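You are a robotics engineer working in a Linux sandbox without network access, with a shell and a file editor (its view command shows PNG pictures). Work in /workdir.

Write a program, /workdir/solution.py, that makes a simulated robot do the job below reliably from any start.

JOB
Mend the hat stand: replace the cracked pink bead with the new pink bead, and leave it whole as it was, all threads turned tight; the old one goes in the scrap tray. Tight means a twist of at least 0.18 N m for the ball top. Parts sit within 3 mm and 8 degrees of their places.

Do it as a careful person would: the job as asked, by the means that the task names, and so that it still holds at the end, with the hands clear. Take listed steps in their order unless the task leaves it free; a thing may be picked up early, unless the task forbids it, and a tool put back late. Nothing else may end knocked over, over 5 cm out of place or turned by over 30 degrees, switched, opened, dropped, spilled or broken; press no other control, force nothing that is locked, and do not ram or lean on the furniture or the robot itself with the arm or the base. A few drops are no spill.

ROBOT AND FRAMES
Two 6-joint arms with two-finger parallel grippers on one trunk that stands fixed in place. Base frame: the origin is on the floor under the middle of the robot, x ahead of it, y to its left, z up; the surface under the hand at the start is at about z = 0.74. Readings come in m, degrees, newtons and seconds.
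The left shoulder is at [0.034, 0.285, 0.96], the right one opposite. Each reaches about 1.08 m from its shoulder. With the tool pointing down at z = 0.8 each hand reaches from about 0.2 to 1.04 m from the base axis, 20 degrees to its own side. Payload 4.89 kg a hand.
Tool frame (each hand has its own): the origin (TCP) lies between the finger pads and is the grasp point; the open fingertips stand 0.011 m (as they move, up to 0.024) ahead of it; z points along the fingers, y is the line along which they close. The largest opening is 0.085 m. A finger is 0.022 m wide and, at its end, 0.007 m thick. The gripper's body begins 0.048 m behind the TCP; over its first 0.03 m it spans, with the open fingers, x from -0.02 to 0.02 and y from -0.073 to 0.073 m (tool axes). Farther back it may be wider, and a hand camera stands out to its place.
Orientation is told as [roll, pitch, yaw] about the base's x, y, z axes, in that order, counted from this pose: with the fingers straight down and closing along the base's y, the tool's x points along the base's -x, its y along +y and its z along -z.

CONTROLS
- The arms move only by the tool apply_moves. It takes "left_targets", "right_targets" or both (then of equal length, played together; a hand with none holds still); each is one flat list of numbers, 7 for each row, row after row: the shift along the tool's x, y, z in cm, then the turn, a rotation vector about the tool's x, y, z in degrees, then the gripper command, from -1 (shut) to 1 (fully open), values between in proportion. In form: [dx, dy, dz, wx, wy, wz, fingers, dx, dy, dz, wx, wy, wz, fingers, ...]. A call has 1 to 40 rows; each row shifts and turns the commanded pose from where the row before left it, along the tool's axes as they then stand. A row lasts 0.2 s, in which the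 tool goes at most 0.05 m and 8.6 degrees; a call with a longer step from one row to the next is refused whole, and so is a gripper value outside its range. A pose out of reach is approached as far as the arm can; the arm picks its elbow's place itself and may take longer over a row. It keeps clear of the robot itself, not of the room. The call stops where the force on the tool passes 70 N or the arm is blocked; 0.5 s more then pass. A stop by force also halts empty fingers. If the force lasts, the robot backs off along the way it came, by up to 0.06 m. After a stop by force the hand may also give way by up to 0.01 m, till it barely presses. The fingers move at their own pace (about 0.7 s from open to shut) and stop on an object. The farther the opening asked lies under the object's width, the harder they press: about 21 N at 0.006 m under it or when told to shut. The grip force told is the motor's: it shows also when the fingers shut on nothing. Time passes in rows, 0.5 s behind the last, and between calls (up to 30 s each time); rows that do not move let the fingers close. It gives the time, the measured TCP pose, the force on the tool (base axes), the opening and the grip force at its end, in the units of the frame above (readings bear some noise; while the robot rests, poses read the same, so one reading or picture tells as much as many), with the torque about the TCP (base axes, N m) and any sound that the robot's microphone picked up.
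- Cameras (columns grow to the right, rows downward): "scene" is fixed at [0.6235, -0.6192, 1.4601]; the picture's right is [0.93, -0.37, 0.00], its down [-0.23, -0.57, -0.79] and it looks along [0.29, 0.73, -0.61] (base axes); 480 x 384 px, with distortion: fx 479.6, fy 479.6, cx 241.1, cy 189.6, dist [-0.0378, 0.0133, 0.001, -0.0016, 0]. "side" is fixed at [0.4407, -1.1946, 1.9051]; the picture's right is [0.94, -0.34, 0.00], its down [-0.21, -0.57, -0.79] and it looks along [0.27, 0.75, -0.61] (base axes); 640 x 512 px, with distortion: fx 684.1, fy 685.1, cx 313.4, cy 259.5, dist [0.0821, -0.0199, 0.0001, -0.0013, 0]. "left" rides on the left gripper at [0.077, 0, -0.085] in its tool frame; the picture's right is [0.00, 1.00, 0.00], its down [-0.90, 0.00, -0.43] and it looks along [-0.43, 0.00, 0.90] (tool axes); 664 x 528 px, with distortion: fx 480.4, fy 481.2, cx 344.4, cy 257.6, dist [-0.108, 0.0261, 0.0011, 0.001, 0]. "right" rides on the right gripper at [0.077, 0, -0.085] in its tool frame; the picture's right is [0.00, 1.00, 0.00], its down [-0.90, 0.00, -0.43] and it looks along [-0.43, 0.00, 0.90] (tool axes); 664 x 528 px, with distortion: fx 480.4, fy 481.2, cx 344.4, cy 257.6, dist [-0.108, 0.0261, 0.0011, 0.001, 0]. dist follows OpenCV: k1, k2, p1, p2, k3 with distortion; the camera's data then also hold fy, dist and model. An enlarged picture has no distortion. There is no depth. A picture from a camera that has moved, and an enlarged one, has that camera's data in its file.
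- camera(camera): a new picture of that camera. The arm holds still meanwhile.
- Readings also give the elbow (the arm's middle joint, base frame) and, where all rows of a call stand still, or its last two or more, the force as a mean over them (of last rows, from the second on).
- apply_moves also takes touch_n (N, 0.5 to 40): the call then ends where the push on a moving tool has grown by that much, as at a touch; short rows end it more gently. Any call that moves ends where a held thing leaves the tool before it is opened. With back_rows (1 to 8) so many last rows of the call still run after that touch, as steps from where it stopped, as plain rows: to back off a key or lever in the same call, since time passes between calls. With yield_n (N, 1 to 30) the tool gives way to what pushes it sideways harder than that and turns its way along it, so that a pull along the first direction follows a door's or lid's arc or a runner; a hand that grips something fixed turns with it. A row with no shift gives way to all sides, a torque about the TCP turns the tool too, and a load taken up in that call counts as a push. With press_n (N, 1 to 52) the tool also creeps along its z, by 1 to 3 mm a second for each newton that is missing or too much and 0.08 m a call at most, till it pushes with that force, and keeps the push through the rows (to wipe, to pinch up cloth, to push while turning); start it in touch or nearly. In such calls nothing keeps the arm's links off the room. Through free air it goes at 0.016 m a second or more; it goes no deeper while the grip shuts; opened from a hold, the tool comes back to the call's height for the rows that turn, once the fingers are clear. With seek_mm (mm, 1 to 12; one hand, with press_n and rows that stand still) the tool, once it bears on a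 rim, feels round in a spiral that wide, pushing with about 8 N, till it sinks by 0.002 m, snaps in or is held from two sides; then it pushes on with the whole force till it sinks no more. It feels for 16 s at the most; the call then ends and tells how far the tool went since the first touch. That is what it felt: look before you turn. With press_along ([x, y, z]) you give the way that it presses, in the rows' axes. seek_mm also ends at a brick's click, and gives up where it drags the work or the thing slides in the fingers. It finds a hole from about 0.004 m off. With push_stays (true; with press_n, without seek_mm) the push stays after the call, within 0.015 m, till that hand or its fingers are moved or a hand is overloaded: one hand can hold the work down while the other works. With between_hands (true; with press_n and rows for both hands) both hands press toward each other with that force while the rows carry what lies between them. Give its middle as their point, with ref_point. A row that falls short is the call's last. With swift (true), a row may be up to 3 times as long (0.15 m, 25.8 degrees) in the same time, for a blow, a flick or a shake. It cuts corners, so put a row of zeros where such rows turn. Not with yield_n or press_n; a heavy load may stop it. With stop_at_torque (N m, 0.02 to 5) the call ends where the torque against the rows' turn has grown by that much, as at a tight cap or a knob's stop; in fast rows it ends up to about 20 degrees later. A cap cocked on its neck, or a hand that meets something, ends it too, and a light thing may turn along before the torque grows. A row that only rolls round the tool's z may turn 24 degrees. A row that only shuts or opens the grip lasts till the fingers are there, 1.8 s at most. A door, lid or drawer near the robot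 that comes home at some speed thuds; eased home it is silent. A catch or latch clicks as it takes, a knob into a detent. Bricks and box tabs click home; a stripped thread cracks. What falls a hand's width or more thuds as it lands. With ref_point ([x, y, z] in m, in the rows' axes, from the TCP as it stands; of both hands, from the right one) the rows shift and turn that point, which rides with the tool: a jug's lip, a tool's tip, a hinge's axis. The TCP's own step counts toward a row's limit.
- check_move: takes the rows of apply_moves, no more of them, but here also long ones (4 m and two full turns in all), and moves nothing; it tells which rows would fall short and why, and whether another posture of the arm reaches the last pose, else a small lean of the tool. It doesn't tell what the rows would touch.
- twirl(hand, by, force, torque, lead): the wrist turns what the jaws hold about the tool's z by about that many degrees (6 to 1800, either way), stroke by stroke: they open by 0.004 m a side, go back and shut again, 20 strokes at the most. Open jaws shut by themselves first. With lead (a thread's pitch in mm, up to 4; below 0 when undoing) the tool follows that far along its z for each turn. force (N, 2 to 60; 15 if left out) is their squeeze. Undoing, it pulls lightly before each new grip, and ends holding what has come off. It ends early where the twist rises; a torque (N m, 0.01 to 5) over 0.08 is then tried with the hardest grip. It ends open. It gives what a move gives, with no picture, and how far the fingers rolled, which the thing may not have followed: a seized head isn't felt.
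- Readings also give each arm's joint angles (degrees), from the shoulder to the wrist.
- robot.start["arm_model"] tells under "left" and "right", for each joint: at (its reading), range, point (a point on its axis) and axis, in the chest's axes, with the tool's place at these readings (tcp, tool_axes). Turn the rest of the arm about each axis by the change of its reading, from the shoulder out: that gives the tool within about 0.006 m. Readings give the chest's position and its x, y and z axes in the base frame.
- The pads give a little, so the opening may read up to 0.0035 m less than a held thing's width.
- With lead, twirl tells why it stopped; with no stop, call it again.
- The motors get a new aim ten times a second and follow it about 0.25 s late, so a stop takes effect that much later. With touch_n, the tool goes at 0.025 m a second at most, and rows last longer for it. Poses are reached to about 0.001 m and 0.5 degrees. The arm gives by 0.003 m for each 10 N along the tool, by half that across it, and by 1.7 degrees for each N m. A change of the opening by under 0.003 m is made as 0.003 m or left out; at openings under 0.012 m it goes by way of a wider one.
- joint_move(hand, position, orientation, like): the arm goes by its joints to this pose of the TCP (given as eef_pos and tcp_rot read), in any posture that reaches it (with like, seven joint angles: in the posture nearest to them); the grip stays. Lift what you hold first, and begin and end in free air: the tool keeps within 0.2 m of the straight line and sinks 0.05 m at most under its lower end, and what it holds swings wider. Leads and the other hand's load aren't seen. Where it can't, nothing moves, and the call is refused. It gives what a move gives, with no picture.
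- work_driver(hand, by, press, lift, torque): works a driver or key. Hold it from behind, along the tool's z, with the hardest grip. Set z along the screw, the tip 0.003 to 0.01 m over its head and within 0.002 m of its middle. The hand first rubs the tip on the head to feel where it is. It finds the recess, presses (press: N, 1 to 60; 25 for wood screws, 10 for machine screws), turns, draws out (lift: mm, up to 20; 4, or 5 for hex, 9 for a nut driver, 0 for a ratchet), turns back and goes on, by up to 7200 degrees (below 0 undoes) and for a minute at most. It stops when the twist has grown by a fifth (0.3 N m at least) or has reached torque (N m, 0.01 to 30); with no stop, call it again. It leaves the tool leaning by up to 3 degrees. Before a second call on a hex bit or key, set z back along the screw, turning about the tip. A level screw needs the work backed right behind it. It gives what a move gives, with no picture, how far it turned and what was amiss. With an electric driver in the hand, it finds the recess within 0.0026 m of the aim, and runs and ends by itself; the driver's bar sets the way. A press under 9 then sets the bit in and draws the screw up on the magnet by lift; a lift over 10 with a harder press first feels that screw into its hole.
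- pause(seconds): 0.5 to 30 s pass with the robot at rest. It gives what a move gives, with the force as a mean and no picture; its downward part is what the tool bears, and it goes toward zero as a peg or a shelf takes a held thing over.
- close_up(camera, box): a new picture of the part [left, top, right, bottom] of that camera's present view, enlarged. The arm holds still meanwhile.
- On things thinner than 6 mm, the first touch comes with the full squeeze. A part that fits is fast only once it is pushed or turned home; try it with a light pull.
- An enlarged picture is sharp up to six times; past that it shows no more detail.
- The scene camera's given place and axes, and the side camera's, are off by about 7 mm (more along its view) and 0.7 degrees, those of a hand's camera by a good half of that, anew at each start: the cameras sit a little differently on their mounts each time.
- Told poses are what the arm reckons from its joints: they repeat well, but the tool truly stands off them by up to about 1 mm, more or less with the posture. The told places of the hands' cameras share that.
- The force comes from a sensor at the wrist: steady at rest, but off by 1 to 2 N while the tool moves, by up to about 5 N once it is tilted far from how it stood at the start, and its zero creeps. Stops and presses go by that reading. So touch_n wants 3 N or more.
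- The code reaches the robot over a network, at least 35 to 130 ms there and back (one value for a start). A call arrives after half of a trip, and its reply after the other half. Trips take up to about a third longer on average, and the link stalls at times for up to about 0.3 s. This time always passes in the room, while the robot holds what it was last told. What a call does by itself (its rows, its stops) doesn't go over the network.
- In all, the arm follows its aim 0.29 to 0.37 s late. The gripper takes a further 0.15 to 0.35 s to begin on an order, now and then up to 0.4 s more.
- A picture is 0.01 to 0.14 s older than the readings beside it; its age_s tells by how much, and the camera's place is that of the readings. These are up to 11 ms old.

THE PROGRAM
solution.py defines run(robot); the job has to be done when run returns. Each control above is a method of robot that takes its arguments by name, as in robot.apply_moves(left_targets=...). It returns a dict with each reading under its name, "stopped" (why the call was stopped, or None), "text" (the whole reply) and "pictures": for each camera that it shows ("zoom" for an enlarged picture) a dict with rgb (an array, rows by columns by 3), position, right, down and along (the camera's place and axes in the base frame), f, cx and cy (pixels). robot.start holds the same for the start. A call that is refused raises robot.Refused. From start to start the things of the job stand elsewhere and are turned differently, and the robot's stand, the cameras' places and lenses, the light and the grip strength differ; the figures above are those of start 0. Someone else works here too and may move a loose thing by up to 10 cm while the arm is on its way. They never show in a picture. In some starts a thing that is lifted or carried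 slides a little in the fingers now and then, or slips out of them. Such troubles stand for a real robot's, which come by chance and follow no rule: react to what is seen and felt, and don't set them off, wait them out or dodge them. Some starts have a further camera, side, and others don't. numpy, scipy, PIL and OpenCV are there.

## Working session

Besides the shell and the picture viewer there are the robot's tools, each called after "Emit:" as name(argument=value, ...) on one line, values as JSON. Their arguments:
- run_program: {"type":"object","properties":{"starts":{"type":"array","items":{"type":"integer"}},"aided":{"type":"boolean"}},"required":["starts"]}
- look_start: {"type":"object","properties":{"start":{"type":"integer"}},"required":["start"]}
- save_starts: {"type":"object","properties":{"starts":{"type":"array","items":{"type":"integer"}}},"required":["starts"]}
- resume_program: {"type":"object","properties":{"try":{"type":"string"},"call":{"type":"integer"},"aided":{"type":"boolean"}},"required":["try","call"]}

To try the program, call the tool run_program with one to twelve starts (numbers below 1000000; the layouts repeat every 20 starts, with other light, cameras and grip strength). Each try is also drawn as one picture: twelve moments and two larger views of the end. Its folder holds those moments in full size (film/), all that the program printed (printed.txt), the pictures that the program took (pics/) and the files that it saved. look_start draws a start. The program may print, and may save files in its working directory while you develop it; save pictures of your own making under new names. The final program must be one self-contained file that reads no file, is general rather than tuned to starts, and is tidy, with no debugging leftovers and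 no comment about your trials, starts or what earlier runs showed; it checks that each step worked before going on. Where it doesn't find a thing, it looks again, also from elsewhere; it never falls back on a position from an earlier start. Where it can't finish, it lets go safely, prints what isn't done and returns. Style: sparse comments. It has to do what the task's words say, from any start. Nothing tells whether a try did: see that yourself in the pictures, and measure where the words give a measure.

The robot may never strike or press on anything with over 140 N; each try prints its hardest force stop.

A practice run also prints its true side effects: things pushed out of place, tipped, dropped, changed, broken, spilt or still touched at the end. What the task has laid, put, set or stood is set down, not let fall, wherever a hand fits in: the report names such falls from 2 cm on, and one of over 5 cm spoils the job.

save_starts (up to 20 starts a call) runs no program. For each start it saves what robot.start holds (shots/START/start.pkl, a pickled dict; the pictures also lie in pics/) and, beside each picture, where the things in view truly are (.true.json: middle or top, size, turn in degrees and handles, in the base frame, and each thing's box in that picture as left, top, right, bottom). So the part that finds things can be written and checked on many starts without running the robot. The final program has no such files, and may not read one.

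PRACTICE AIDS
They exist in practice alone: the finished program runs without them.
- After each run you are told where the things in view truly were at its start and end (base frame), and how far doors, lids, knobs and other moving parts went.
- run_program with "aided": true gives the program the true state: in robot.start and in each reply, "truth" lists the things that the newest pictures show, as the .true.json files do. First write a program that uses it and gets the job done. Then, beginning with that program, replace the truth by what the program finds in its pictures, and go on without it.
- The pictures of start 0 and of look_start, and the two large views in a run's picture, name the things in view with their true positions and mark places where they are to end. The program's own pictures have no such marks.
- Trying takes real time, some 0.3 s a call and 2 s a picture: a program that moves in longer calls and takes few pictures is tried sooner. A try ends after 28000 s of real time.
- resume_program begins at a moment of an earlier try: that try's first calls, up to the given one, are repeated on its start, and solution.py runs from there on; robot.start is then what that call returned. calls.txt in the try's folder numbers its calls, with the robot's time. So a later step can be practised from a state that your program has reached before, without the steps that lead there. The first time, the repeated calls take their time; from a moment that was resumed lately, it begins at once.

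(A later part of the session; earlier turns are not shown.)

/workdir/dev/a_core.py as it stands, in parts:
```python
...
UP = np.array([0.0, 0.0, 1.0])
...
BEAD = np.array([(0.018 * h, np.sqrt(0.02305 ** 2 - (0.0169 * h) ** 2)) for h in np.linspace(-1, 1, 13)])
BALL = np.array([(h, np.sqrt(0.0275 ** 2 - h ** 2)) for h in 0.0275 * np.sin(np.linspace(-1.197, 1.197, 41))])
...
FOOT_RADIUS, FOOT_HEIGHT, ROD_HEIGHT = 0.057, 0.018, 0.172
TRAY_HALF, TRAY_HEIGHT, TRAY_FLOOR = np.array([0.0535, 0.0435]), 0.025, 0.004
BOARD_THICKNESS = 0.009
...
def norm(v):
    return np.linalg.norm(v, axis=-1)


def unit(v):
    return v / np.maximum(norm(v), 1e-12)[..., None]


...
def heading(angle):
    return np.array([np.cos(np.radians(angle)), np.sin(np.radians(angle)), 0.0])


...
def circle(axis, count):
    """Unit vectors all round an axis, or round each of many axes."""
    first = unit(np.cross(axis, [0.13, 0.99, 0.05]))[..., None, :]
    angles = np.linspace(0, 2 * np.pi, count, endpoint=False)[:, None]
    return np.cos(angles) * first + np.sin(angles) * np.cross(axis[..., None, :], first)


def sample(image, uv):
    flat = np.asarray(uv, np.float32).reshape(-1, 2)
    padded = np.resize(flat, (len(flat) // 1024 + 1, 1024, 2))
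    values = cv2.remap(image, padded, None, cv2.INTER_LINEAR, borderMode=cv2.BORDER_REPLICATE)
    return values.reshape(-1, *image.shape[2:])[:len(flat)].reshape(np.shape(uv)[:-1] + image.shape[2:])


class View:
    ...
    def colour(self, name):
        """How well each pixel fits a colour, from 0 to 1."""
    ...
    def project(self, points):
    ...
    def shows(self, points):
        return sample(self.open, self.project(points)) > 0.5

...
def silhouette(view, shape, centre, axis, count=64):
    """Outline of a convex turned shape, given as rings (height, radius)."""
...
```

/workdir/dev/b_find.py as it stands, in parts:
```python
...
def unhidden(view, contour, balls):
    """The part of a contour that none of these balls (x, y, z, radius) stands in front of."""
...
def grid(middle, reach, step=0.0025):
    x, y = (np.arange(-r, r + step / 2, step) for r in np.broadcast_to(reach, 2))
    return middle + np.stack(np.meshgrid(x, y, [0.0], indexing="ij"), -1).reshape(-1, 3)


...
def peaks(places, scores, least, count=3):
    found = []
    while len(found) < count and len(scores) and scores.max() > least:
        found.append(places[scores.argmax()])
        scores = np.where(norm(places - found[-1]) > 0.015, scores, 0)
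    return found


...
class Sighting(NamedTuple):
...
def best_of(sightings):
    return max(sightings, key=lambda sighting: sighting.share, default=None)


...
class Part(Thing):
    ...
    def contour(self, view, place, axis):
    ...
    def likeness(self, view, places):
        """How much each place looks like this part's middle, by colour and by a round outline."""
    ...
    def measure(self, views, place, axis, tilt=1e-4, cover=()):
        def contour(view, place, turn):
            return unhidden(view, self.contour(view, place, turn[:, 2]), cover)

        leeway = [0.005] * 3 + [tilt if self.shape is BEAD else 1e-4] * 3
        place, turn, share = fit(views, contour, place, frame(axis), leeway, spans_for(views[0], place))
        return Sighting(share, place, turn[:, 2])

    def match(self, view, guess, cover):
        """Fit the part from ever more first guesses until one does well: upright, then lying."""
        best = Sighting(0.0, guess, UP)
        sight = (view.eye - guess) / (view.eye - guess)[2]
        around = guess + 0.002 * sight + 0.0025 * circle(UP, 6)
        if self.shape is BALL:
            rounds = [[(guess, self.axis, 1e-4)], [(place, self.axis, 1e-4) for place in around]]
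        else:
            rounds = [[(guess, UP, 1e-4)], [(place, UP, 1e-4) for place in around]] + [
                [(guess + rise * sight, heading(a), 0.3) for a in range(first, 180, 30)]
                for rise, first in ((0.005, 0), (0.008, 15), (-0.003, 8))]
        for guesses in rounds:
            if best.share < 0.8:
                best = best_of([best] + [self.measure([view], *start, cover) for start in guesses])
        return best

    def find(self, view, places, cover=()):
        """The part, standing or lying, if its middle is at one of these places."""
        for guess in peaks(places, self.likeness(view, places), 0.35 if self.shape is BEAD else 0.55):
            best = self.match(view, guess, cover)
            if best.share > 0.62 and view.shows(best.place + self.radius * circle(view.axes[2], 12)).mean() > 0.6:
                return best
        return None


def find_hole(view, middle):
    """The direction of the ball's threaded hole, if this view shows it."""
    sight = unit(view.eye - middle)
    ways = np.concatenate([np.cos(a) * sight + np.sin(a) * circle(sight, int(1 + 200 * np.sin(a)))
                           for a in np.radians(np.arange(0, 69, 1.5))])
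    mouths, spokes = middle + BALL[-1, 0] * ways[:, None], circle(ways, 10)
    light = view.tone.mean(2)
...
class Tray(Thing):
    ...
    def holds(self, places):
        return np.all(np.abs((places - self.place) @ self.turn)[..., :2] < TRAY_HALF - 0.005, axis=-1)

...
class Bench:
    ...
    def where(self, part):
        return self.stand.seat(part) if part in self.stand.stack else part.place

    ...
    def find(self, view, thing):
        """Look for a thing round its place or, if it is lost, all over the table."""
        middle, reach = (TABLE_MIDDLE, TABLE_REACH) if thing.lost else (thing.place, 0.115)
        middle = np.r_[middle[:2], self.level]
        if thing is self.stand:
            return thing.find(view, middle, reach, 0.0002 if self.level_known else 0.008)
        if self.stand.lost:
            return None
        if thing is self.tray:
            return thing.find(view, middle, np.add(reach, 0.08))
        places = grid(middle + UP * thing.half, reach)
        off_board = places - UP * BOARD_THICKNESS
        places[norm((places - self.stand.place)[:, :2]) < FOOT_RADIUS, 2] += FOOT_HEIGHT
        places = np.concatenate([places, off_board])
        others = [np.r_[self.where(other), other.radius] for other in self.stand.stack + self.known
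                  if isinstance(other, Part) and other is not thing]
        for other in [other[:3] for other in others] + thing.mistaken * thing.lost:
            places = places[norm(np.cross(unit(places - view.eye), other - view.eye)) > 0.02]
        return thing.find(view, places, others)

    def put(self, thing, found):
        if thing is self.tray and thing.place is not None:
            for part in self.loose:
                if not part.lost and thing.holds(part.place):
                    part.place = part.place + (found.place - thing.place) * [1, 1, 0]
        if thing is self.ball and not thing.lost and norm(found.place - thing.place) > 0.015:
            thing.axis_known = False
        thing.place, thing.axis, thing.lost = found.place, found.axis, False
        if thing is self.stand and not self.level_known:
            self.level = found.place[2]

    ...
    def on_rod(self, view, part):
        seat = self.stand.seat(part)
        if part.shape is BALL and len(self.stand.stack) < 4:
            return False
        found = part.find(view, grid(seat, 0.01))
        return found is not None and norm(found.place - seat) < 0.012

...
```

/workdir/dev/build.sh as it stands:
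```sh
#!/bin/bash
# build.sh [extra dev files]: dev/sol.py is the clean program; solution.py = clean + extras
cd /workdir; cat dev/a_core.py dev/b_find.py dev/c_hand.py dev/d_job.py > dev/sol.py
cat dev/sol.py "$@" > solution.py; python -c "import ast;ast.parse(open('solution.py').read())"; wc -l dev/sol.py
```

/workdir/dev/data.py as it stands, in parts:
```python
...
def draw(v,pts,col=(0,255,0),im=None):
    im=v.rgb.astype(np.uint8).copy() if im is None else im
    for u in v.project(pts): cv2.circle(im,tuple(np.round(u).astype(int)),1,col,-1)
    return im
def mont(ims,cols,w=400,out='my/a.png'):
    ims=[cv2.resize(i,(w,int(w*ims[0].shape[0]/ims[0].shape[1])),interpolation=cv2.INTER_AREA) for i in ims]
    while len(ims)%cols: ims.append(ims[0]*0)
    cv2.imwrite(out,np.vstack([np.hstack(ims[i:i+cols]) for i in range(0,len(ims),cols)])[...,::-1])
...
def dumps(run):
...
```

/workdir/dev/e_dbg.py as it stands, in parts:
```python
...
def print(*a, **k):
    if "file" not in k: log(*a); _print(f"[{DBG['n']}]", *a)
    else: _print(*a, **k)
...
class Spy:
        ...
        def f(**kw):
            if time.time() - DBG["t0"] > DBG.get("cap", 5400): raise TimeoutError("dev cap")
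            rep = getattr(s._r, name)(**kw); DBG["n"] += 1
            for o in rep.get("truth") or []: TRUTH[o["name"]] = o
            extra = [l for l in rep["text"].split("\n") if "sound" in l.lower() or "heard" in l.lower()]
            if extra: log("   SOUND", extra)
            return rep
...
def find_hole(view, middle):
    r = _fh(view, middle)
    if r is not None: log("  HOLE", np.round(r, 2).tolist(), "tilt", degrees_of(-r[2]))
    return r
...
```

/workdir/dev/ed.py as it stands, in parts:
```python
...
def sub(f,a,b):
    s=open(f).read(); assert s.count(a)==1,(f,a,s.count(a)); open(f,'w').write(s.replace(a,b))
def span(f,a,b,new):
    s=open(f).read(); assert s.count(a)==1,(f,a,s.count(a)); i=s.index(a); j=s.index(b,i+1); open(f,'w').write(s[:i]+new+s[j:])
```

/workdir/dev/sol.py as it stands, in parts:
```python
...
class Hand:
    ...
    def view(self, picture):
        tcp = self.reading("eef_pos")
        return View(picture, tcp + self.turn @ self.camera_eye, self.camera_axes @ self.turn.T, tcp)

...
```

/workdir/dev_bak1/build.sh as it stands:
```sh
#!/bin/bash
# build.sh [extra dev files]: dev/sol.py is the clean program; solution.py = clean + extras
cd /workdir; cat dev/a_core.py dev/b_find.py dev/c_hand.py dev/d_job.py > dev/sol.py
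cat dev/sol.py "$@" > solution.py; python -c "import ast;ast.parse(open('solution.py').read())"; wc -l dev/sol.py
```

```bash
cd /workdir; sed -n 421,900p dev/d_job.py
```

```text
            hand.settle(aimed(over + UP * 0.004, hand.seat, yaw, pitch))
            hand.tare()
            seat = self.stand.seat(part) + miss
            hand.move(aimed(seat - UP * 0.005, hand.seat, yaw, pitch), **touch)
            hand.look()
            if hand.held[2] < seat[2] + within:
                return
            self.lift(hand)
        raise Setback(f"the {part.name} does not go on the rod")

    def reach_ball(self, way):
        ball = self.bench.ball
        for _ in range(4):
            turner = Turner(self.hands, self.bench, way)
            hand, middle = turner.hand, self.stand.seat(ball)
            hand.opening = ball.opening
            if self.inspect(hand, self.stand, self.viewpoint(hand, middle, (0, 0, 0.085), turner.azimuth, -35)):
                self.travel(hand, self.viewpoint(hand, self.stand.seat(ball), (0, 0, 0.06), turner.azimuth, -30))
                turner.follow(self.reach_in(hand, ball, Pose(middle, turner.azimuth, turner.pitch)).place)
                return turner
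        raise Setback("the hat stand does not stay in its place")

    # The steps

    def take_ball_off(self):
        turner = self.reach_ball(1)
        turner.centre()
        if not self.bench.level_known:
            self.stand.place, self.stand.lift = self.stand.place + UP * self.stand.lift, 0.0
            self.bench.level, self.bench.level_known = self.stand.place[2], True
        self.tight = False
        turner.unscrew()
        self.stand.lift = THREAD_LENGTH
        self.carry(turner.hand, turner.ball, Sighting(1.0, turner.hand.pose.place, UP))
        self.park(turner.hand)

    def take_bead_off(self):
        part = self.stand.stack[-1]
        self.park(self.fetch(part, self.parking(part, self.nearest(self.stand.place)) + UP * part.half))

    def scrap(self):
        part = self.bench.cracked
        self.look_at(self.tray, self.plan_grip(part, self.destination(part), UP, self.hands, PITCHES)[0])
        hand = self.fetch(part, self.destination(part))
        self.set_down(hand, self.tray.place + UP * TRAY_FLOOR, hover=TRAY_HEIGHT + 0.012)

    def stand_up(self, part):
        """Turn a part that has rolled back upright. A ball whose hole is hidden is turned to show it."""
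        self.examine(part)
        if not part.upright:
            hand, want = self.nearest(part.place), UP
            if not part.axis_known:
                part.axis, want = UP, heading(hand.azimuth(part.place) + 40 * hand.sign)
            self.park(self.fetch(part, self.parking(part, hand) + UP * part.radius, want), want)

    def put_bead_on(self, part):
        hand = self.fetch(part, self.stand.seat(part))
        self.thread(hand, lambda: self.plan_end(hand, self.stand.seat(part)), 0.004, step=0.003, touch_n=9)
        hand.let_go()
        part.axis = UP
        self.stand.stack.append(part)
        self.withdraw(hand)
        self.inspect(hand, self.stand, hand.pose)

    def put_ball_on(self):
        ball, turner = self.bench.ball, Turner(self.hands, self.bench, -1)
        hand, pitch = turner.hand, turner.pitch
        if not len(self.options(hand, ball, ball.place, ball.seat, [pitch])[1]):
            return self.park(self.fetch(ball, self.parking(ball, hand) + UP * ball.half))
        self.fetch(ball, None, hands=[hand], pitches=[pitch])
        self.stand.lift = THREAD_LENGTH

        def plan():
            nonlocal turner
            turner = Turner([hand], self.bench, -1)
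            if turner.pitch < pitch:
                raise Setback("the ball top needs another grip")
            if turner.pitch > pitch:
                turner.pitch, turner.sweep, turner.start_yaw, turner.rate = pitch, 30, turner.azimuth + 30, 8
            return Pose(self.stand.tip, turner.start_yaw, pitch)

        self.thread(hand, plan, 0.0015, step=0.001, touch_n=5)
        hand.bear(5)
        turner.stroke(2 * turner.sweep, 8, pivot=hand.seat)
        if turner.comes_off():
            raise Setback("the thread of the ball top does not take")
        hand.let_go()
        self.stand.stack.append(ball)
        turner.follow(ball.place)
        self.screw_home(turner)

    def screw_home(self, turner):
        turner.centre()
        turner.screw_home()
        self.withdraw(turner.hand)
        self.tight = True

    def check(self):
        """Look the finished work over."""
        for thing in (self.stand, self.tray, self.bench.cracked):
            self.look_at(thing, self.nearest(thing.place))
        self.checked = True

    def next_step(self):
        bench, stack = self.bench, self.stand.stack
        whole = stack[:2] + [bench.new, bench.teal, bench.ball]
        if bench.missing or bench.spots is None:
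            return self.find_missing
        if stack != whole[:len(stack)] or self.tight and self.stand.lift > 0.0025:
            if stack[-1] is bench.ball:
                return self.take_ball_off
            return self.scrap if stack[-1] is bench.cracked else self.take_bead_off
        if not self.tray.holds(bench.cracked.place):
            return self.scrap
        if stack != whole:
            part = whole[len(stack)]
            if not part.upright:
                return lambda: self.stand_up(part)
            return self.put_ball_on if part is bench.ball else lambda: self.put_bead_on(part)
        if not self.tight:
            return lambda: self.screw_home(self.reach_ball(-1))
        return None if self.checked else self.check

    def recover(self):
        """After a setback: set down what is still held, note what slipped away, and get the fingers clear."""
        if self.trying:
            self.shunned.append(self.trying)
        hand, self.trying = self.active, None
        if hand is None:
            return
        part, hand.load = hand.load, None
        hand.pause(2)
        if part and hand.gripping():
            hand.load = part
            hand.look()
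            self.lift(hand)
            return self.park(hand)
        if part:
            part.lost, part.axis, part.axis_known, part.mistaken = True, UP, part.shape is BEAD, []
            self.bench.loose.append(part)
        hand.set_opening(max(hand.opening, 0.07))
        if self.bench.room(hand.balls(between(hand.pose, hand.pose, 1))).min() < 0.03:
            self.withdraw(hand)

    def finish(self):
        """Leave nothing in the fingers and take the hand away."""
        hand = self.active
        if hand and hand.load:
            hand.move(hand.pose.shifted(UP * (self.bench.level - hand.held[2])), step=0.003, touch_n=5)
            hand.let_go()
            self.withdraw(hand)
        if hand:
            self.travel(hand, hand.rest)

    def undone(self):
        bench, stack = self.bench, self.stand.stack
        scrapped = bench.cracked in bench.known and self.tray in bench.known and self.tray.holds(bench.cracked.place)
        return [text for done, text in ((scrapped, "the cracked bead is not in the scrap tray"),
                                        (stack[2:3] == [bench.new], "the new bead is not on the stand"),
                                        (stack[3:4] == [bench.teal], "the teal bead is not in its place"),
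                                        (self.tight, "the ball top is not screwed back on")) if not done]

    def attempt(self, action):
        try:
            action()
            return True
        except (Setback, self.robot.Refused) as setback:
            print(f"Setback: {setback}")
            return False

    def run(self):
        self.attempt(self.calibrate)
        failures = in_a_row = 0
        while failures < MOST_SETBACKS and in_a_row < 5 and self.readings["clock"] < MOST_SECONDS:
            step = self.next_step()
            if step is None:
                break
            if self.attempt(step):
                in_a_row = 0
            else:
                failures, in_a_row = failures + 1, in_a_row + 1
                any(self.attempt(self.recover) for _ in range(3))
        self.attempt(self.finish)
        undone = self.undone()
        print("Not done: " + "; ".join(undone) if undone else "The hat stand is mended.")


def run(robot):
    Job(robot).run()
```

```bash
cd /workdir; cat dev/e_dbg.py dev/f_drop.py dev/data.py dev/t4.py dev/t7.py dev/t9.py dev/ed.py; ls runs | tail -30; nproc
```

```text
# ---- dev only
import time, traceback, functools
np.set_printoptions(precision=1, suppress=True, linewidth=220)
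TRUTH, DBG = {}, dict(n=0, t0=time.time(), job=None)
NAMES = {"new pink bead": "pink bead", "hat stand": "hat stand foot"}
LOG = open("log.txt", "w")
_print = print
def print(*a, **k):
    if "file" not in k: log(*a); _print(f"[{DBG['n']}]", *a)
    else: _print(*a, **k)
def terr(name, place):
    t = TRUTH.get(NAMES.get(name, name))
    if not t or place is None: return ""
    return f" err{(np.array(place) - t['centre'])[:3 if 'stand' not in name and 'tray' not in name else 2] * 1000} tilt{t['tilt']}"
def log(*a):
    j = DBG["job"]; print(f"[{DBG['n']} t={j.hands[0].readings['clock']:.0f} r={time.time() - DBG['t0']:.0f}]", *a, flush=True, file=LOG)
class Spy:
    def __init__(s, robot): s._r = robot; s.start = robot.start; s.Refused = robot.Refused
    def __getattr__(s, name):
        def f(**kw):
            if time.time() - DBG["t0"] > DBG.get("cap", 5400): raise TimeoutError("dev cap")
            rep = getattr(s._r, name)(**kw); DBG["n"] += 1
            for o in rep.get("truth") or []: TRUTH[o["name"]] = o
            extra = [l for l in rep["text"].split("\n") if "sound" in l.lower() or "heard" in l.lower()]
            if extra: log("   SOUND", extra)
            return rep
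        return f
def wrapm(cls, name, before=None, after=None):
    f = getattr(cls, name)
    @functools.wraps(f)
    def g(s, *a, **k):
        if before: before(s, *a, **k)
        r = f(s, *a, **k)
        if after: after(s, r, *a, **k)
        return r
    setattr(cls, name, g)
def ps(p): return f"{p.place * 1000} y{p.yaw:.0f} p{p.pitch:.0f}"
for n in ("find_missing", "take_ball_off", "take_bead_off", "scrap", "stand_up", "put_bead_on", "put_ball_on", "screw_home", "check", "recover", "finish", "examine", "park"):
    wrapm(Job, n, before=lambda s, *a, n=n, **k: log("==", n, *[getattr(x, "name", "") for x in a]))
wrapm(Job, "plan_grip", after=lambda s, r, part, *a: log("  plan", part.name, r[0].side, ps(r[1])))
wrapm(Job, "set_down", before=lambda s, hand, floor, *a: log("  set_down at", floor * 1000))
wrapm(Bench, "put", after=lambda s, r, thing, found: log("  put", thing.name, found.place * 1000, f"s{found.share:.2f} ax{np.round(found.axis, 2).tolist()}", terr(thing.name, found.place)))
def _spot(s, r, view, part, place, axis):
    log("    spot", part.name, r and f"tool{(r.place - s.reading('eef_pos')) @ s.turn * 1000} at{r.place * 1000} s{r.share:.2f} tilt{part.tilt(r.axis):.1f}" + terr(part.name, r.place), f"w{s.reading('width')} F{s.reading('force')}")
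wrapm(Hand, "spot", after=_spot)
wrapm(Hand, "calibrate", after=lambda s, r, *a: log("calib", s.side, r, s.camera_eye * 1000))
wrapm(Hand, "let_go", before=lambda s: log("  let_go", s.held * 1000, "F", s.reading("force")))
wrapm(Turner, "centre", after=lambda s, r: log("  centre", s.hand.side, s.pitch, s.sweep, s.stand.seat(s.ball) * 1000, "bias", s.bias * 1000, terr("ball top", s.stand.seat(s.ball))))
def yaws(): return [TRUTH.get(n, {}).get("yaw") for n in ("ball top", "hat stand foot")]
wrapm(Turner, "stroke", after=lambda s, r, angle, rate, **k: log(f"  stroke {angle:.0f}@{rate} stop={r} yaw{s.hand.pose.yaw - s.azimuth:.0f} lift{s.stand.lift * 1000:.2f} push{s.hand.push:.1f} T{s.hand.torque:.2f} F{s.hand.reading('force')}", yaws()))
wrapm(Turner, "comes_off", after=lambda s, r: log("  comes_off", r, f"{s.hand.push:.1f}"))
wrapm(Turner, "tighten", after=lambda s, r: (log("  tighten", r, f"T{s.hand.torque:.2f}"), DBG.update(T=round(s.hand.torque, 2))))
_fh = find_hole
def find_hole(view, middle):
    r = _fh(view, middle)
    if r is not None: log("  HOLE", np.round(r, 2).tolist(), "tilt", degrees_of(-r[2]))
    return r
_att = Job.attempt
def attempt(s, action):
    r = _att(s, action)
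    if not r: log("^^^ setback")
    return r
Job.attempt = attempt
import pickle, copy
DUMP = []
def _dump(s, view, wanted=None):
    if len(DUMP) < 120:
        DUMP.append(dict(n=DBG["n"], jpg=cv2.imencode(".png", np.clip(view.rgb, 0, 255).astype(np.uint8))[1], view={k: getattr(view, k) for k in ("tcp", "eye", "axes", "focal", "middle", "dist")}, open=np.packbits(view.open > 0),
                         wanted=wanted and wanted.name, level=s.level, level_known=s.level_known, lift=s.stand.lift, stack=[p.name for p in s.stand.stack], things={t.name: (t.place, t.axis, t.lost) for t in s.things}, truth=copy.deepcopy(TRUTH)))
wrapm(Bench, "notice", before=_dump, after=lambda s, r, view, wanted=None: wanted and not r and log("  NOT SEEN", wanted.name))
wrapm(Bench, "seek", before=_dump)
def run(robot):
    job = DBG["job"] = Job(Spy(robot))
    try: job.run()
    except Exception: traceback.print_exc(file=__import__("sys").stdout)
    print("end", round(job.readings["clock"]), "tight T", DBG.get("T")); pickle.dump(DUMP, open("dump.pkl", "wb"))

_mv = Hand.move
def move(s, *route, **k):
    if s.load and len(route) > 1: log("  route", *[ps(p) for p in [s.pose, *route]])
    return _mv(s, *route, **k)
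Hand.move = move

# ---- dev only: injected drops
PLAN = {}
_call = Hand.call
def call(s, name, **kw):
    job = DBG["job"]
    if not PLAN:
        rng = np.random.default_rng(int(job.robot.start["pictures"]["scene"]["rgb"].astype(int).sum()))
        names = rng.choice(["ball top", "teal bead", "cracked pink bead", "new pink bead"], DROPS, replace=False, p=WEIGHTS)
        PLAN.update({str(n): int(rng.integers(1, 4 if "pink" in n else 7)) for n in names}); log("PLAN", PLAN)
    key = f"{s.side}_targets"
    if s.load and key in kw and len(kw) == 1 and len(kw[key]) >= 28 and s.load.name in PLAN and (norm((s.held - job.stand.place)[:2]) > 0.02 or s.held[2] > job.stand.tip[2] + s.load.half + 0.015):
        PLAN[s.load.name] -= 1
        if PLAN[s.load.name] == 0:
            rows = np.array(kw[key]).reshape(-1, 7); k = max(1, len(rows) * 2 // 3 - 2); g = rows[0, 6]
            rows = rows[:k + 3]; rows[k:, 6] = (s.load.opening - 0.006) / 0.0425 - 1
            s.readings.update(s.robot.apply_moves(**{key: rows.ravel().tolist()})); print("DROP", s.load.name, s.held * 1000)
            kw = {key: [0.0] * 6 + [float(g)]}
    return _call(s, name, **kw)
Hand.call = call
DROPS, WEIGHTS = 2, [0.35, 0.25, 0.15, 0.25]
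import sys,glob,json,pickle,time; sys.path.insert(0,'dev')
from sol import *
np.set_printoptions(precision=2,suppress=True,linewidth=200)
A0=np.array([[0,1,0],[-0.9026,0,-0.4304],[-0.4304,0,0.9026]]); E0=np.array([0.07685,0,-0.0846])
def load(path):
    d = json.load(open(path + '.json')); d['rgb'] = cv2.imread(path + '.png')[..., ::-1]; return d
def mount(pics,w=0.0851):
    pic=dict(pics[0],rgb=np.mean([p['rgb'] for p in pics],0)); v=View(pic,E0,A0)
    p,T,s=fit([v],lambda v,p,T:finger_edges(v,p,T,w),np.zeros(3),np.eye(3),[0.003]*3+[0.004]*3,(35,14,6,3),True)
    return (E0-p)@T,A0@T,s
def hview(pic,p,R,m): return View(pic,p+R@m[0],m[1]@R.T)
def pose_of(pic):
    R=np.array([pic[k] for k in ('right','down','along')]).T@A0; return np.array(pic['position'])-R@E0,R
def getview(run,n,side):
    fs=sorted(glob.glob(f'{run}/pics/*_{side}.png'))[:2]; m=mount([load(f[:-4]) for f in fs])
    pic=load(f'{run}/pics/{n:03d}_{side}'); return hview(pic,*pose_of(pic),m)
def draw(v,pts,col=(0,255,0),im=None):
    im=v.rgb.astype(np.uint8).copy() if im is None else im
    for u in v.project(pts): cv2.circle(im,tuple(np.round(u).astype(int)),1,col,-1)
    return im
def mont(ims,cols,w=400,out='my/a.png'):
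    ims=[cv2.resize(i,(w,int(w*ims[0].shape[0]/ims[0].shape[1])),interpolation=cv2.INTER_AREA) for i in ims]
    while len(ims)%cols: ims.append(ims[0]*0)
    cv2.imwrite(out,np.vstack([np.hstack(ims[i:i+cols]) for i in range(0,len(ims),cols)])[...,::-1])
import re,os
def logof(run): return open(run+('/log.txt' if os.path.exists(run+'/log.txt') else '/printed.txt')).read()
def dumps(run):
    txt=logof(run); E={m[0]:np.array(m[1].split(),float)/1000 for m in re.findall(r'calib (\w+) True \[([^\]]*)\]',txt)}
    for d in pickle.load(open(run+'/dump.pkl','rb')):
        rgb=cv2.imdecode(d['jpg'],1); w=d['view']
        v=View(dict(rgb=rgb,f=w['focal'][0],fy=w['focal'][1],cx=w['middle'][0],cy=w['middle'][1],dist=w['dist']),w['eye'],w['axes'],w.get('tcp'))
        v.rgb=rgb.astype(np.float32); v.tone=np.log(v.rgb+10); v.red,v.blue=(v.tone[...,k]-v.tone[...,1] for k in (0,2))
        v.open=np.unpackbits(d['open'])[:rgb.shape[0]*rgb.shape[1]].reshape(rgb.shape[:2]).astype(np.float32)
        b=Bench(); allp={p.name:p for p in b.stand.stack+b.loose}; b.stand.stack=[allp[n] for n in d['stack']]; b.loose=[allp[n] for n in d['things'] if n in allp]
        for t in b.things: t.place,t.axis,t.lost=d['things'][t.name]
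        b.level,b.level_known,b.stand.lift=d['level'],d['level_known'],d['lift']
        d['R']=v.axes.T@A0; d['E']=E
        yield d,v,b
from data import *
ims=[]
for a in sys.argv[1:]:
    run,name,ns=a.split(':'); run=glob.glob('runs/'+run)[0]; ns=[int(x) for x in ns.split(',')]
    for d,v,b in dumps(run):
        if d['n'] not in ns: continue
        ns.remove(d['n']); t=[x for x in b.things if name in x.name][0]; r=b.find(v,t); im=(v.rgb*(0.6+0.4*v.open[...,None])).astype(np.uint8)
        info=''
        if isinstance(t,Part):
            places=grid(np.r_[t.place[:2],b.level+t.half],0.115); sc=t.likeness(v,places); info=f'like{sc.max():.2f} '+str([round(t.match(v,g,()).share,2) for g in peaks(places,sc,0.2)])
        print(run,d['n'],r and (round(r.share,2),r.place*1000),info)
        if r: draw(v,t.contour(v,r.place,r.axis if isinstance(t,Part) else np.c_[r.axis,np.cross(UP,r.axis),UP])[0],im=im)
        cv2.putText(im,f"{run[-2:]} {d['n']}",(5,40),0,1.3,(255,255,0),2); ims.append(im)
mont(ims,4,330)
from data import *
# every wanted part in every dumped view: found? error? tilt?
n=bad=0
for run in sorted(sum((glob.glob(a) for a in sys.argv[1:]),[])):
    for d,v,b in dumps(run):
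        t=[x for x in b.loose if x.name==d['wanted']]
        if not t: continue
        t=t[0]; tr=d['truth'].get({'new pink bead':'pink bead'}.get(t.name,t.name)); t0=time.time(); r=b.find(v,t); n+=1
        e=r and norm(r.place-tr['centre'])*1000; tl=r and t.shape is BEAD and abs(t.tilt(r.axis)-min(tr['tilt'],180-tr['tilt']))
        if not r or e>3 or tl>5 or r.share<0.72: bad+=1; print(run,d['n'],t.name,r and (round(r.share,2),round(e,1),round(float(tl))),tr['tilt'],round(time.time()-t0,2))
print(n,bad)
from data import *
n=bad=0; E=[]
for run in sorted(sum((glob.glob(a) for a in sys.argv[1:]),[])):
    for d,v,b in dumps(run):
        if 'scrap' not in d['truth'] or b.stand.lost: continue
        p=np.r_[d['truth']['scrap']['top'][:2],b.level]; T=spin(UP*np.radians(d['truth']['scrap']['yaw']))
        if v.shows(b.tray.contour(v,p,T)[0]).mean()<0.99 or (p-v.eye)@v.axes[2]<0.1: continue
        r=b.find(v,b.tray); n+=1
        if not r: bad+=1; print(run,d['n'],d['wanted'],round(norm(p-v.eye),2))
        else: E.append(norm((r.place-p)[:2]))
print(n,bad,np.percentile(E,[50,90,100])*1000)
A,B,C,D,E='dev/a_core.py','dev/b_find.py','dev/c_hand.py','dev/d_job.py','dev/e_dbg.py'
def sub(f,a,b):
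    s=open(f).read(); assert s.count(a)==1,(f,a,s.count(a)); open(f,'w').write(s.replace(a,b))
def span(f,a,b,new):
    s=open(f).read(); assert s.count(a)==1,(f,a,s.count(a)); i=s.index(a); j=s.index(b,i+1); open(f,'w').write(s[:i]+new+s[j:])
007_start30
007_start32
007_start34
007_start35
007_start36
007_start38
007_start39
008_start0
009_start1
009_start16
009_start3
009_start9
010_start1
010_start3
011_start40
011_start42
011_start44
011_start46
011_start47
011_start49
011_start51
011_start53
012_start41
012_start45
012_start48
012_start50
012_start52
012_start54
012_start55
012_start57
2
```

```bash
cd /workdir; time python dev/t7.py 'runs/012*' 2>&1 | tail -40; python dev/t4.py '012_start50:ball:337' '012_start54:ball:309' '012_start48:bead:208,223,647'
```

```text
runs/012_start48 208 new pink bead (np.float64(0.73), np.float64(0.2), 22) 120 0.23
runs/012_start48 211 new pink bead None 120 0.54
runs/012_start48 214 new pink bead (np.float64(0.66), np.float64(2.4), 27) 120 0.23
runs/012_start48 217 new pink bead (np.float64(0.68), np.float64(5.4), 17) 120 0.23
runs/012_start48 220 new pink bead (np.float64(0.68), np.float64(2.6), 10) 120 0.22
runs/012_start48 223 new pink bead (np.float64(0.67), np.float64(1.0), 17) 120 0.23
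runs/012_start48 647 cracked pink bead (np.float64(0.68), np.float64(36.9), 88) 0 0.23
runs/012_start50 302 ball top (np.float64(0.72), np.float64(1.7), 0) 82 0.14
runs/012_start50 337 ball top None 0 0.19
runs/012_start50 378 ball top None 0 0.19
runs/012_start50 417 ball top None 0 0.2
runs/012_start50 454 ball top None 0 0.19
runs/012_start50 495 ball top None 0 0.19
runs/012_start50 536 ball top None 0 0.19
runs/012_start50 574 ball top None 0 0.19
runs/012_start50 649 ball top None 0 0.19
runs/012_start50 690 ball top None 0 0.2
runs/012_start50 731 ball top None 0 0.19
runs/012_start50 769 ball top None 0 0.2
runs/012_start50 806 ball top None 0 0.19
runs/012_start54 309 ball top (np.float64(0.62), np.float64(15.6), 0) 0 0.15
runs/012_start57 212 cracked pink bead None 90 0.03
runs/012_start57 215 cracked pink bead None 90 0.08
runs/012_start57 218 cracked pink bead None 90 0.08
runs/012_start57 240 cracked pink bead None 90 0.55
runs/012_start57 243 cracked pink bead (np.float64(0.66), np.float64(908.0), 0) 90 0.54
runs/012_start57 246 cracked pink bead (np.float64(0.72), np.float64(947.6), 0) 90 0.4
258 27
runs/012_start50 337 None like0.79 [np.float64(0.45), np.float64(0.8), np.float64(0.39)]
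runs/012_start54 309 (np.float64(0.62), array([662.77, 257.56, 776.93])) like0.87 [np.float64(0.62), np.float64(0.34), np.float64(0.28)]
runs/012_start48 208 None like0.00 []
runs/012_start48 223 None like0.00 []
runs/012_start48 647 (np.float64(0.68), array([ 907.72, -178.13,  746.99])) like0.77 [np.float64(0.82), np.float64(0.62), np.float64(0.54)]
real	0m38.410s
user	0m37.522s
sys	0m1.972s
```

View /workdir/my/a.png

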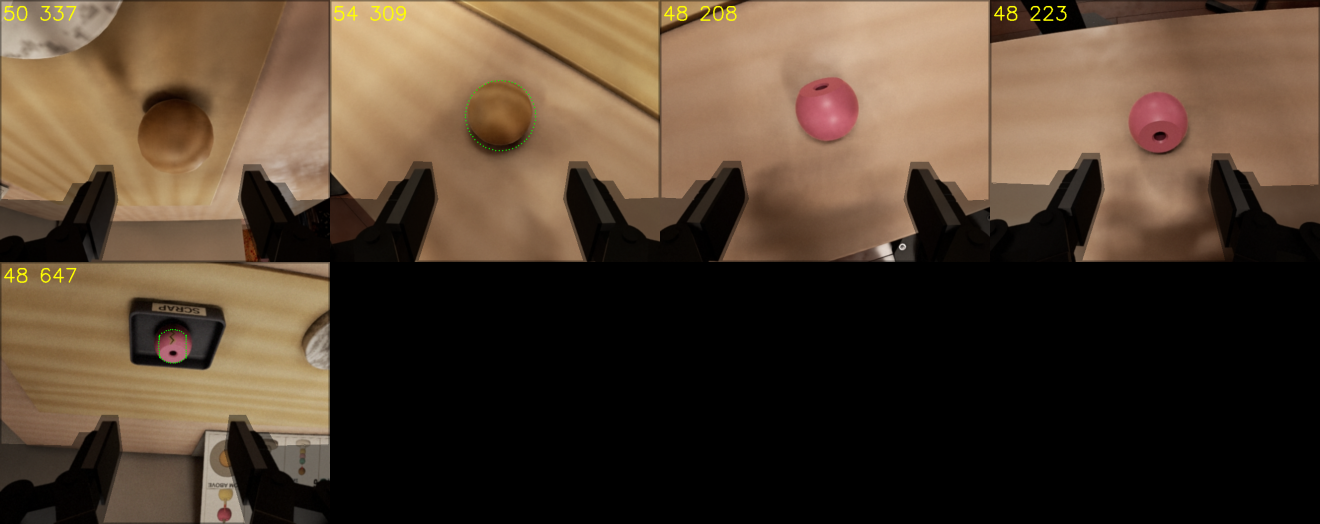

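```bash
cd /workdir; cp -r dev dev_bak2; cat > /tmp/e1.py <<'EOF'
import sys; sys.path.insert(0,'dev')
from ed import *
span(B,'    def match(self, view, guess, cover):','def find_hole(', '''    def match(self, view, guess, cover):
        """Fit the part from ever more first guesses until one does well: upright, then lying."""
        best = self.measure([view], guess, self.axis if self.shape is BALL else UP, cover=cover)
        sight = (view.eye - guess) / (view.eye - guess)[2]
        if best.share < 0.8:
            best = best_of([best] + [self.measure([view], guess + 0.002 * sight + aside, best.axis, cover=cover)
                                     for aside in 0.0025 * circle(UP, 6)])
        if self.shape is BEAD:
            place = guess + 0.005 * sight
            for slope, last in ((0, 180), (0.5, 360), (0.25, 360)):
                if best.share < 0.8:
                    lying = best_of(self.measure([view], place, unit(heading(a) + slope * UP), 0.3, cover)
                                    for a in range(0, last, 30))
                    best, place = best_of([best, lying]), lying.place
        return best

    def find(self, view, layers, cover=()):
        """The part, standing or lying, if its middle is at a place in one of these layers."""
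        sightings = []
        for places in layers:
            for guess in peaks(places, self.likeness(view, places), 0.35 if self.shape is BEAD else 0.55):
                found = self.match(view, guess, cover)
                shown = view.shows(found.place + self.radius * circle(view.axes[2], 12)).mean()
                if found.share > 0.62 and shown > 0.6 and abs(found.place[2] - guess[2]) < 0.015:
                    sightings.append(found)
                    if found.share > 0.78:
                        return found
        return best_of(sightings)


''')
span(B,'        places = grid(middle + UP * thing.half, reach)','    def put(self','''        places = grid(middle + UP * thing.half, reach)
        others = [np.r_[self.where(other), other.radius] for other in self.stand.stack + self.known
                  if isinstance(other, Part) and other is not thing]
        for other in [other[:3] for other in others] + thing.mistaken * thing.lost:
            places = places[norm(np.cross(unit(places - view.eye), other - view.eye)) > 0.023]
        support = FOOT_HEIGHT * (norm((places - self.stand.place)[:, :2]) < FOOT_RADIUS)
        if not self.tray.lost:
            support = support + TRAY_FLOOR * self.tray.holds(places)
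        return thing.find(view, [places + np.outer(support, UP), places - UP * BOARD_THICKNESS], others)

''')
sub(B,"found = part.find(view, grid(seat, 0.01))","found = part.find(view, [grid(seat, 0.01)])")
EOF
python /tmp/e1.py; dev/build.sh dev/e_dbg.py; time python dev/t7.py 'runs/012*' 2>&1 | tail -40
```

```text
1506 dev/sol.py
runs/012_start48 214 new pink bead (np.float64(0.69), np.float64(9.0), 23) 120 1.06
runs/012_start48 647 cracked pink bead (np.float64(0.83), np.float64(4.9), 0) 0 0.07
runs/012_start50 302 ball top (np.float64(0.72), np.float64(1.7), 0) 82 0.27
runs/012_start54 309 ball top (np.float64(0.62), np.float64(15.6), 0) 0 0.22
runs/012_start57 212 cracked pink bead None 90 0.03
runs/012_start57 215 cracked pink bead None 90 0.13
runs/012_start57 218 cracked pink bead None 90 0.13
runs/012_start57 240 cracked pink bead (np.float64(0.69), np.float64(859.7), 14) 90 1.26
runs/012_start57 243 cracked pink bead (np.float64(0.71), np.float64(905.5), 0) 90 1.04
runs/012_start57 246 cracked pink bead (np.float64(0.72), np.float64(947.6), 0) 90 1.49
258 10
real	0m39.101s
user	0m38.193s
sys	0m1.597s
```

```bash
cd /workdir; time python dev/t7.py 'runs/011*' 'runs/010*' 'runs/009*' 2>&1 | tail -20; python dev/t4.py '012_start57:cracked:240,243,246' '012_start48:new:214' 2>&1 | tail
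```

```text
runs/009_start3 339 cracked pink bead (np.float64(0.88), np.float64(3.2), 0) 0 0.07
runs/009_start3 342 new pink bead (np.float64(0.96), np.float64(3.1), 0) 0 0.11
runs/009_start3 345 new pink bead (np.float64(0.86), np.float64(3.3), 0) 0 0.07
Traceback (most recent call last):
  File "/workdir/dev/t7.py", line 5, in <module>
    for d,v,b in dumps(run):
                 ~~~~~^^^^^
  File "/workdir/dev/data.py", line 29, in dumps
    for d in pickle.load(open(run+'/dump.pkl','rb')):
                         ~~~~^^^^^^^^^^^^^^^^^^^^^^
FileNotFoundError: [Errno 2] No such file or directory: 'runs/010_start1/dump.pkl'
runs/012_start57 240 (np.float64(0.69), array([438.78, 288.87, 754.68])) like0.40 [np.float64(0.69), np.float64(0.65), np.float64(0.63)]
runs/012_start57 243 (np.float64(0.71), array([350.86, 300.62, 779.51])) like0.46 [np.float64(0.71), np.float64(0.6), np.float64(0.64)]
runs/012_start57 246 (np.float64(0.72), array([330.17, 375.81, 777.36])) like0.44 [np.float64(0.64), np.float64(0.72), np.float64(0.67)]
runs/012_start48 214 (np.float64(0.69), array([663.27, 294.46, 758.7 ])) like0.67 [np.float64(0.69), np.float64(0.65), np.float64(0.76)]
real	0m3.879s
user	0m3.872s
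sys	0m0.224s
```

View /workdir/my/a.png

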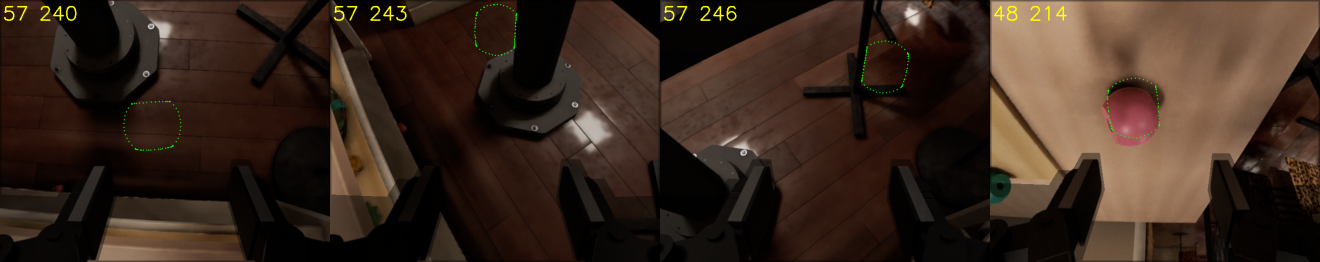

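```bash
cd /workdir; cat > dev/t10.py <<'EOF'
from data import *
def fill(t,view,found):
    points,normals=silhouette(view,t.shape,found.place,found.axis,32)
    inner,outer=(view.project(points+k*normals) for k in (-0.003,0.003))
    hue=np.dstack([view.red,view.blue]); sh=view.shows(points)
    d=norm(sample(hue,inner)-sample(hue,outer))[sh]; c=sample(view.colour(t.colour),inner)[sh]
    return np.mean((d>0.15)&(c>0.3)),np.median(d),np.mean(c>0.3)
R={}
for run in sorted(sum((glob.glob(a) for a in sys.argv[1:]),[])):
    for d,v,b in dumps(run):
        for t in b.loose:
            if t.name!=d['wanted'] and not t.lost: continue
            tr=d['truth'].get({'new pink bead':'pink bead'}.get(t.name,t.name)); r=b.find(v,t)
            if not r or not tr: continue
            e=norm(r.place-tr['centre'])*1000; f=fill(t,v,r)
            R.setdefault((t.colour,bool(e<8)),[]).append(f)
            if e>8 or f[0]<0.7 and t.shape is BEAD: print(run,d['n'],t.name,f'e{e:.0f} s{r.share:.2f}',np.array(f))
for k,a in R.items(): print(k,len(a),np.percentile(a,[0,5,50,100],axis=0).T)
EOF
python dev/t10.py 'runs/011*' 'runs/012*'
```

```text
runs/011_start53 251 teal bead e14 s0.83 [0.91 0.5  0.91]
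runs/012_start45 155 teal bead e249 s0.68 [0.56 0.28 1.  ]
runs/012_start48 214 new pink bead e9 s0.69 [0.66 0.25 0.78]
runs/012_start50 290 ball top e9 s0.81 [0.25 0.1  1.  ]
runs/012_start52 217 new pink bead e14 s0.82 [0.5  0.45 0.5 ]
runs/012_start54 309 ball top e16 s0.62 [0.81 0.23 1.  ]
runs/012_start54 318 ball top e25 s0.77 [0.75 0.27 1.  ]
runs/012_start54 351 ball top e14 s0.78 [0.78 0.27 1.  ]
runs/012_start54 384 ball top e24 s0.77 [0.75 0.27 1.  ]
runs/012_start54 423 ball top e15 s0.78 [0.78 0.28 1.  ]
runs/012_start54 449 ball top e25 s0.77 [0.78 0.27 1.  ]
runs/012_start54 482 ball top e25 s0.77 [0.78 0.28 1.  ]
runs/012_start54 538 ball top e23 s0.73 [0.75 0.27 1.  ]
runs/012_start54 561 ball top e15 s0.78 [0.78 0.28 1.  ]
runs/012_start57 209 cracked pink bead e993 s0.70 [0.28 0.06 0.66]
runs/012_start57 228 cracked pink bead e750 s0.84 [0.34 0.14 0.91]
runs/012_start57 234 cracked pink bead e1035 s0.72 [0.39 0.09 0.7 ]
runs/012_start57 237 cracked pink bead e880 s0.71 [0.16 0.12 1.  ]
runs/012_start57 240 cracked pink bead e860 s0.69 [0.22 0.06 0.62]
runs/012_start57 243 cracked pink bead e906 s0.71 [0.03 0.13 0.5 ]
runs/012_start57 246 cracked pink bead e948 s0.72 [0.25 0.22 0.5 ]
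('wood', True) 239 [[0.56 0.66 0.91 1.  ]
 [0.17 0.2  0.28 0.42]
 [0.97 1.   1.   1.  ]]
('teal', True) 40 [[1.   1.   1.   1.  ]
 [0.73 0.77 0.9  1.  ]
 [1.   1.   1.   1.  ]]
('pink', True) 69 [[0.81 0.88 1.   1.  ]
 [0.42 0.42 0.54 0.62]
 [0.84 0.88 1.   1.  ]]
('teal', False) 2 [[0.56 0.58 0.73 0.91]
 [0.28 0.29 0.39 0.5 ]
 [0.91 0.91 0.95 1.  ]]
('pink', False) 9 [[0.03 0.08 0.28 0.66]
 [0.06 0.06 0.13 0.45]
 [0.5  0.5  0.66 1.  ]]
('wood', False) 10 [[0.25 0.47 0.78 0.81]
 [0.1  0.16 0.27 0.28]
 [1.   1.   1.   1.  ]]
```

```bash
cd /workdir; cat > /tmp/t.py <<'EOF'
import sys; sys.path.insert(0,'dev')
from data import *
for d,v,b in dumps('runs/012_start54'):
    if d['n']==309:
        t=b.ball; tr=np.array(d['truth']['ball top']['centre']); print(tr,t.axis,t.place,d['truth']['ball top'])
        r=t.measure([v],tr,UP); print(r)
        im=draw(v,t.contour(v,tr,UP)[0],(255,0,0)); im=draw(v,t.contour(v,r.place,UP)[0],im=im)
        c=v.project(tr).astype(int); s=np.s_[c[1]-110:c[1]+110,c[0]-110:c[0]+110]
        hue=np.clip(np.dstack([v.red*300,v.red*0,-v.blue*200]),0,255).astype(np.uint8)
        mont([im[s],v.rgb.astype(np.uint8)[s],hue[s]],3,440)
EOF
python /tmp/t.py
```

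```text
[0.67 0.27 0.77] [ 0. -0.  1.] [0.67 0.26 0.76] {'name': 'ball top', 'centre': [0.671, 0.265, 0.766], 'size': [0.055, 0.055, 0.052], 'yaw': -28.0, 'tilt': 0, 'foot_top_z': [0.74, 0.791]}
Sighting(share=np.float64(0.859375), place=array([0.67, 0.26, 0.77]), axis=array([ 0., -0.,  1.]))
```

View /workdir/my/a.png

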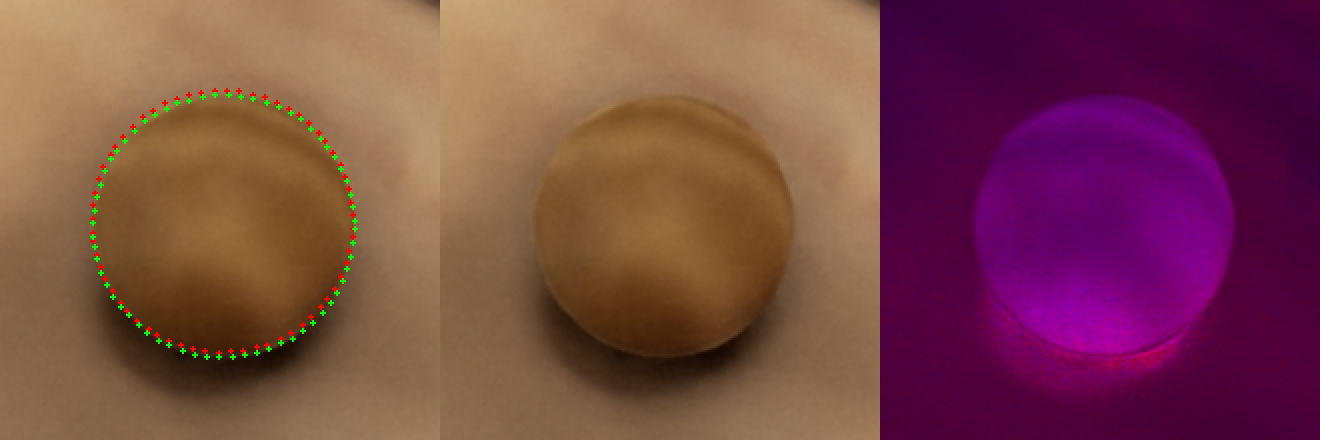

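```bash
cd /workdir; cat > /tmp/e1.py <<'EOF'
import sys; sys.path.insert(0,'dev')
from ed import *
span(B,'    def match(self, view, guess, cover):','def find_hole(', '''    def stands_out(self, view, found, cover):
        """Whether the hue changes to the part's own all round its outline, as it does not at a shadow's edge."""
        points, normals = unhidden(view, silhouette(view, self.shape, found.place, found.axis, 32), cover)
        inner, outer = (view.project(points + k * normals)[view.shows(points)] for k in (-0.003, 0.003))
        if len(inner) < 18:
            return False
        hue = np.dstack([view.red, view.blue])
        steps = (norm(sample(hue, inner) - sample(hue, outer)) > 0.15) & (sample(view.colour(self.colour), inner) > 0.3)
        return self.shape is BALL or steps.mean() > 0.72

    def match(self, view, guess, cover):
        """Fit the part from ever more first guesses until one does well: upright, then lying."""
        axis = self.axis if self.shape is BALL else UP
        rounds = [[(guess + aside, axis, 1e-4) for aside in radius * circle(UP, count)]
                  for radius, count in ((0, 1), (0.0025, 6), (0.005, 8))]
        if self.shape is BEAD:
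            higher = guess + 0.005 * (view.eye - guess) / (view.eye - guess)[2]
            rounds += [[(higher, unit(heading(a) + slope * UP), 0.3) for a in range(0, last, 30)]
                       for slope, last in ((0, 180), (0.55, 360), (0.25, 360))]
        best = Sighting(0.0, guess, axis)
        for starts in rounds:
            if best.share < 0.8:
                fits = [self.measure([view], *start, cover) for start in starts]
                best = best_of([best] + [found for found in fits if found.share > max(best.share, 0.62) and abs(
                    found.place[2] - guess[2]) < 0.015 and self.stands_out(view, found, cover)])
        return best

    def find(self, view, layers, cover=()):
        """The part, standing or lying, if its middle is at a place in one of these layers."""
        best = Sighting(0.0, None, UP)
        for places in layers:
            for guess in peaks(places, self.likeness(view, places), 0.35 if self.shape is BEAD else 0.55):
                best = best_of([best, self.match(view, guess, cover)])
                if best.share > 0.78:
                    return best
        return best if best.share else None


''')
EOF
python /tmp/e1.py; dev/build.sh dev/e_dbg.py; time python dev/t7.py 'runs/012*' 'runs/011*' 2>&1 | tail -40; cat dev/t_surv.py
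```

```text
1514 dev/sol.py
runs/011_start40 388 cracked pink bead (np.float64(0.81), np.float64(3.5), 0) 0 0.08
runs/011_start42 394 cracked pink bead (np.float64(0.84), np.float64(3.5), 0) 0 0.08
runs/011_start44 655 cracked pink bead (np.float64(0.81), np.float64(4.7), 0) 0 0.08
runs/011_start46 663 cracked pink bead (np.float64(0.86), np.float64(4.4), 0) 0 0.08
runs/011_start49 483 cracked pink bead (np.float64(0.84), np.float64(5.0), 0) 0 0.1
runs/011_start51 435 cracked pink bead (np.float64(0.87), np.float64(3.5), 0) 0 0.09
runs/012_start48 647 cracked pink bead (np.float64(0.83), np.float64(4.9), 0) 0 0.1
runs/012_start50 302 ball top (np.float64(0.72), np.float64(1.7), 0) 82 0.53
runs/012_start57 212 cracked pink bead None 90 0.04
runs/012_start57 215 cracked pink bead None 90 0.16
runs/012_start57 218 cracked pink bead None 90 0.16
runs/012_start57 240 cracked pink bead None 90 1.96
runs/012_start57 243 cracked pink bead None 90 1.64
runs/012_start57 246 cracked pink bead None 90 2.38
331 14
from data import *
import time
ims=[]
for name,L in logs():
    T=dict(pickle.load(open('my/lay.pkl','rb'))[int(name[5:])%20],**L[-1]['truth']); g=lambda n:np.array(T[n]['centre'])
    for e in L[:2]:
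        v=e['v']; fingermask(v,e['p'],e['R'],e['w']); t0=time.time(); im=v.rgb.astype(np.uint8).copy(); im[v.open==0]//=2
        mid=np.array([0.78,0,0.749]); r=find_stand(v,STACK,grid(mid,(0.28,0.55)),0.01); t1=time.time(); print(name,e['side'],end=' ')
        cover=[]
        if r: print('stand',(r[0]-[*g('ball top')[:2],0.749])*1000,round(r[1],2),end=' '); draw(v,stand_contour(v,r[0],STACK)[0],im=im); cover=[(r[0]+UP*h,p.radius) for p,h in STACK]
        P=grid(mid+UP*0.018,(0.28,0.55)); c=g('cracked pink bead'); P=P[norm(np.cross(unit(P-v.eye),c-v.eye))>0.03]
        r=find_part(v,NEW,P,cover); t2=time.time()
        if r: print('new',(r[0]-g('pink bead'))*1000,r[1],round(r[2],2),end=' '); draw(v,NEW.contour(v,r[0],frame(r[1]))[0],im=im)
        r=find_tray(v,mid,(0.28,0.55)); t3=time.time()
        if r: print('tray',(r[0]-np.array(T['scrap']['top'])+UP*0.004)*1000,round((bearing(r[1][:,0])-T['scrap']['yaw']+90)%180-90),round(r[2],2),end=' '); draw(v,tray_contour(v,r[0],r[1])[0],im=im)
        print(np.diff([t0,t1,t2,t3])); ims.append(im)
mont(ims,6,330)
real	1m5.402s
user	1m0.846s
sys	0m2.586s
```

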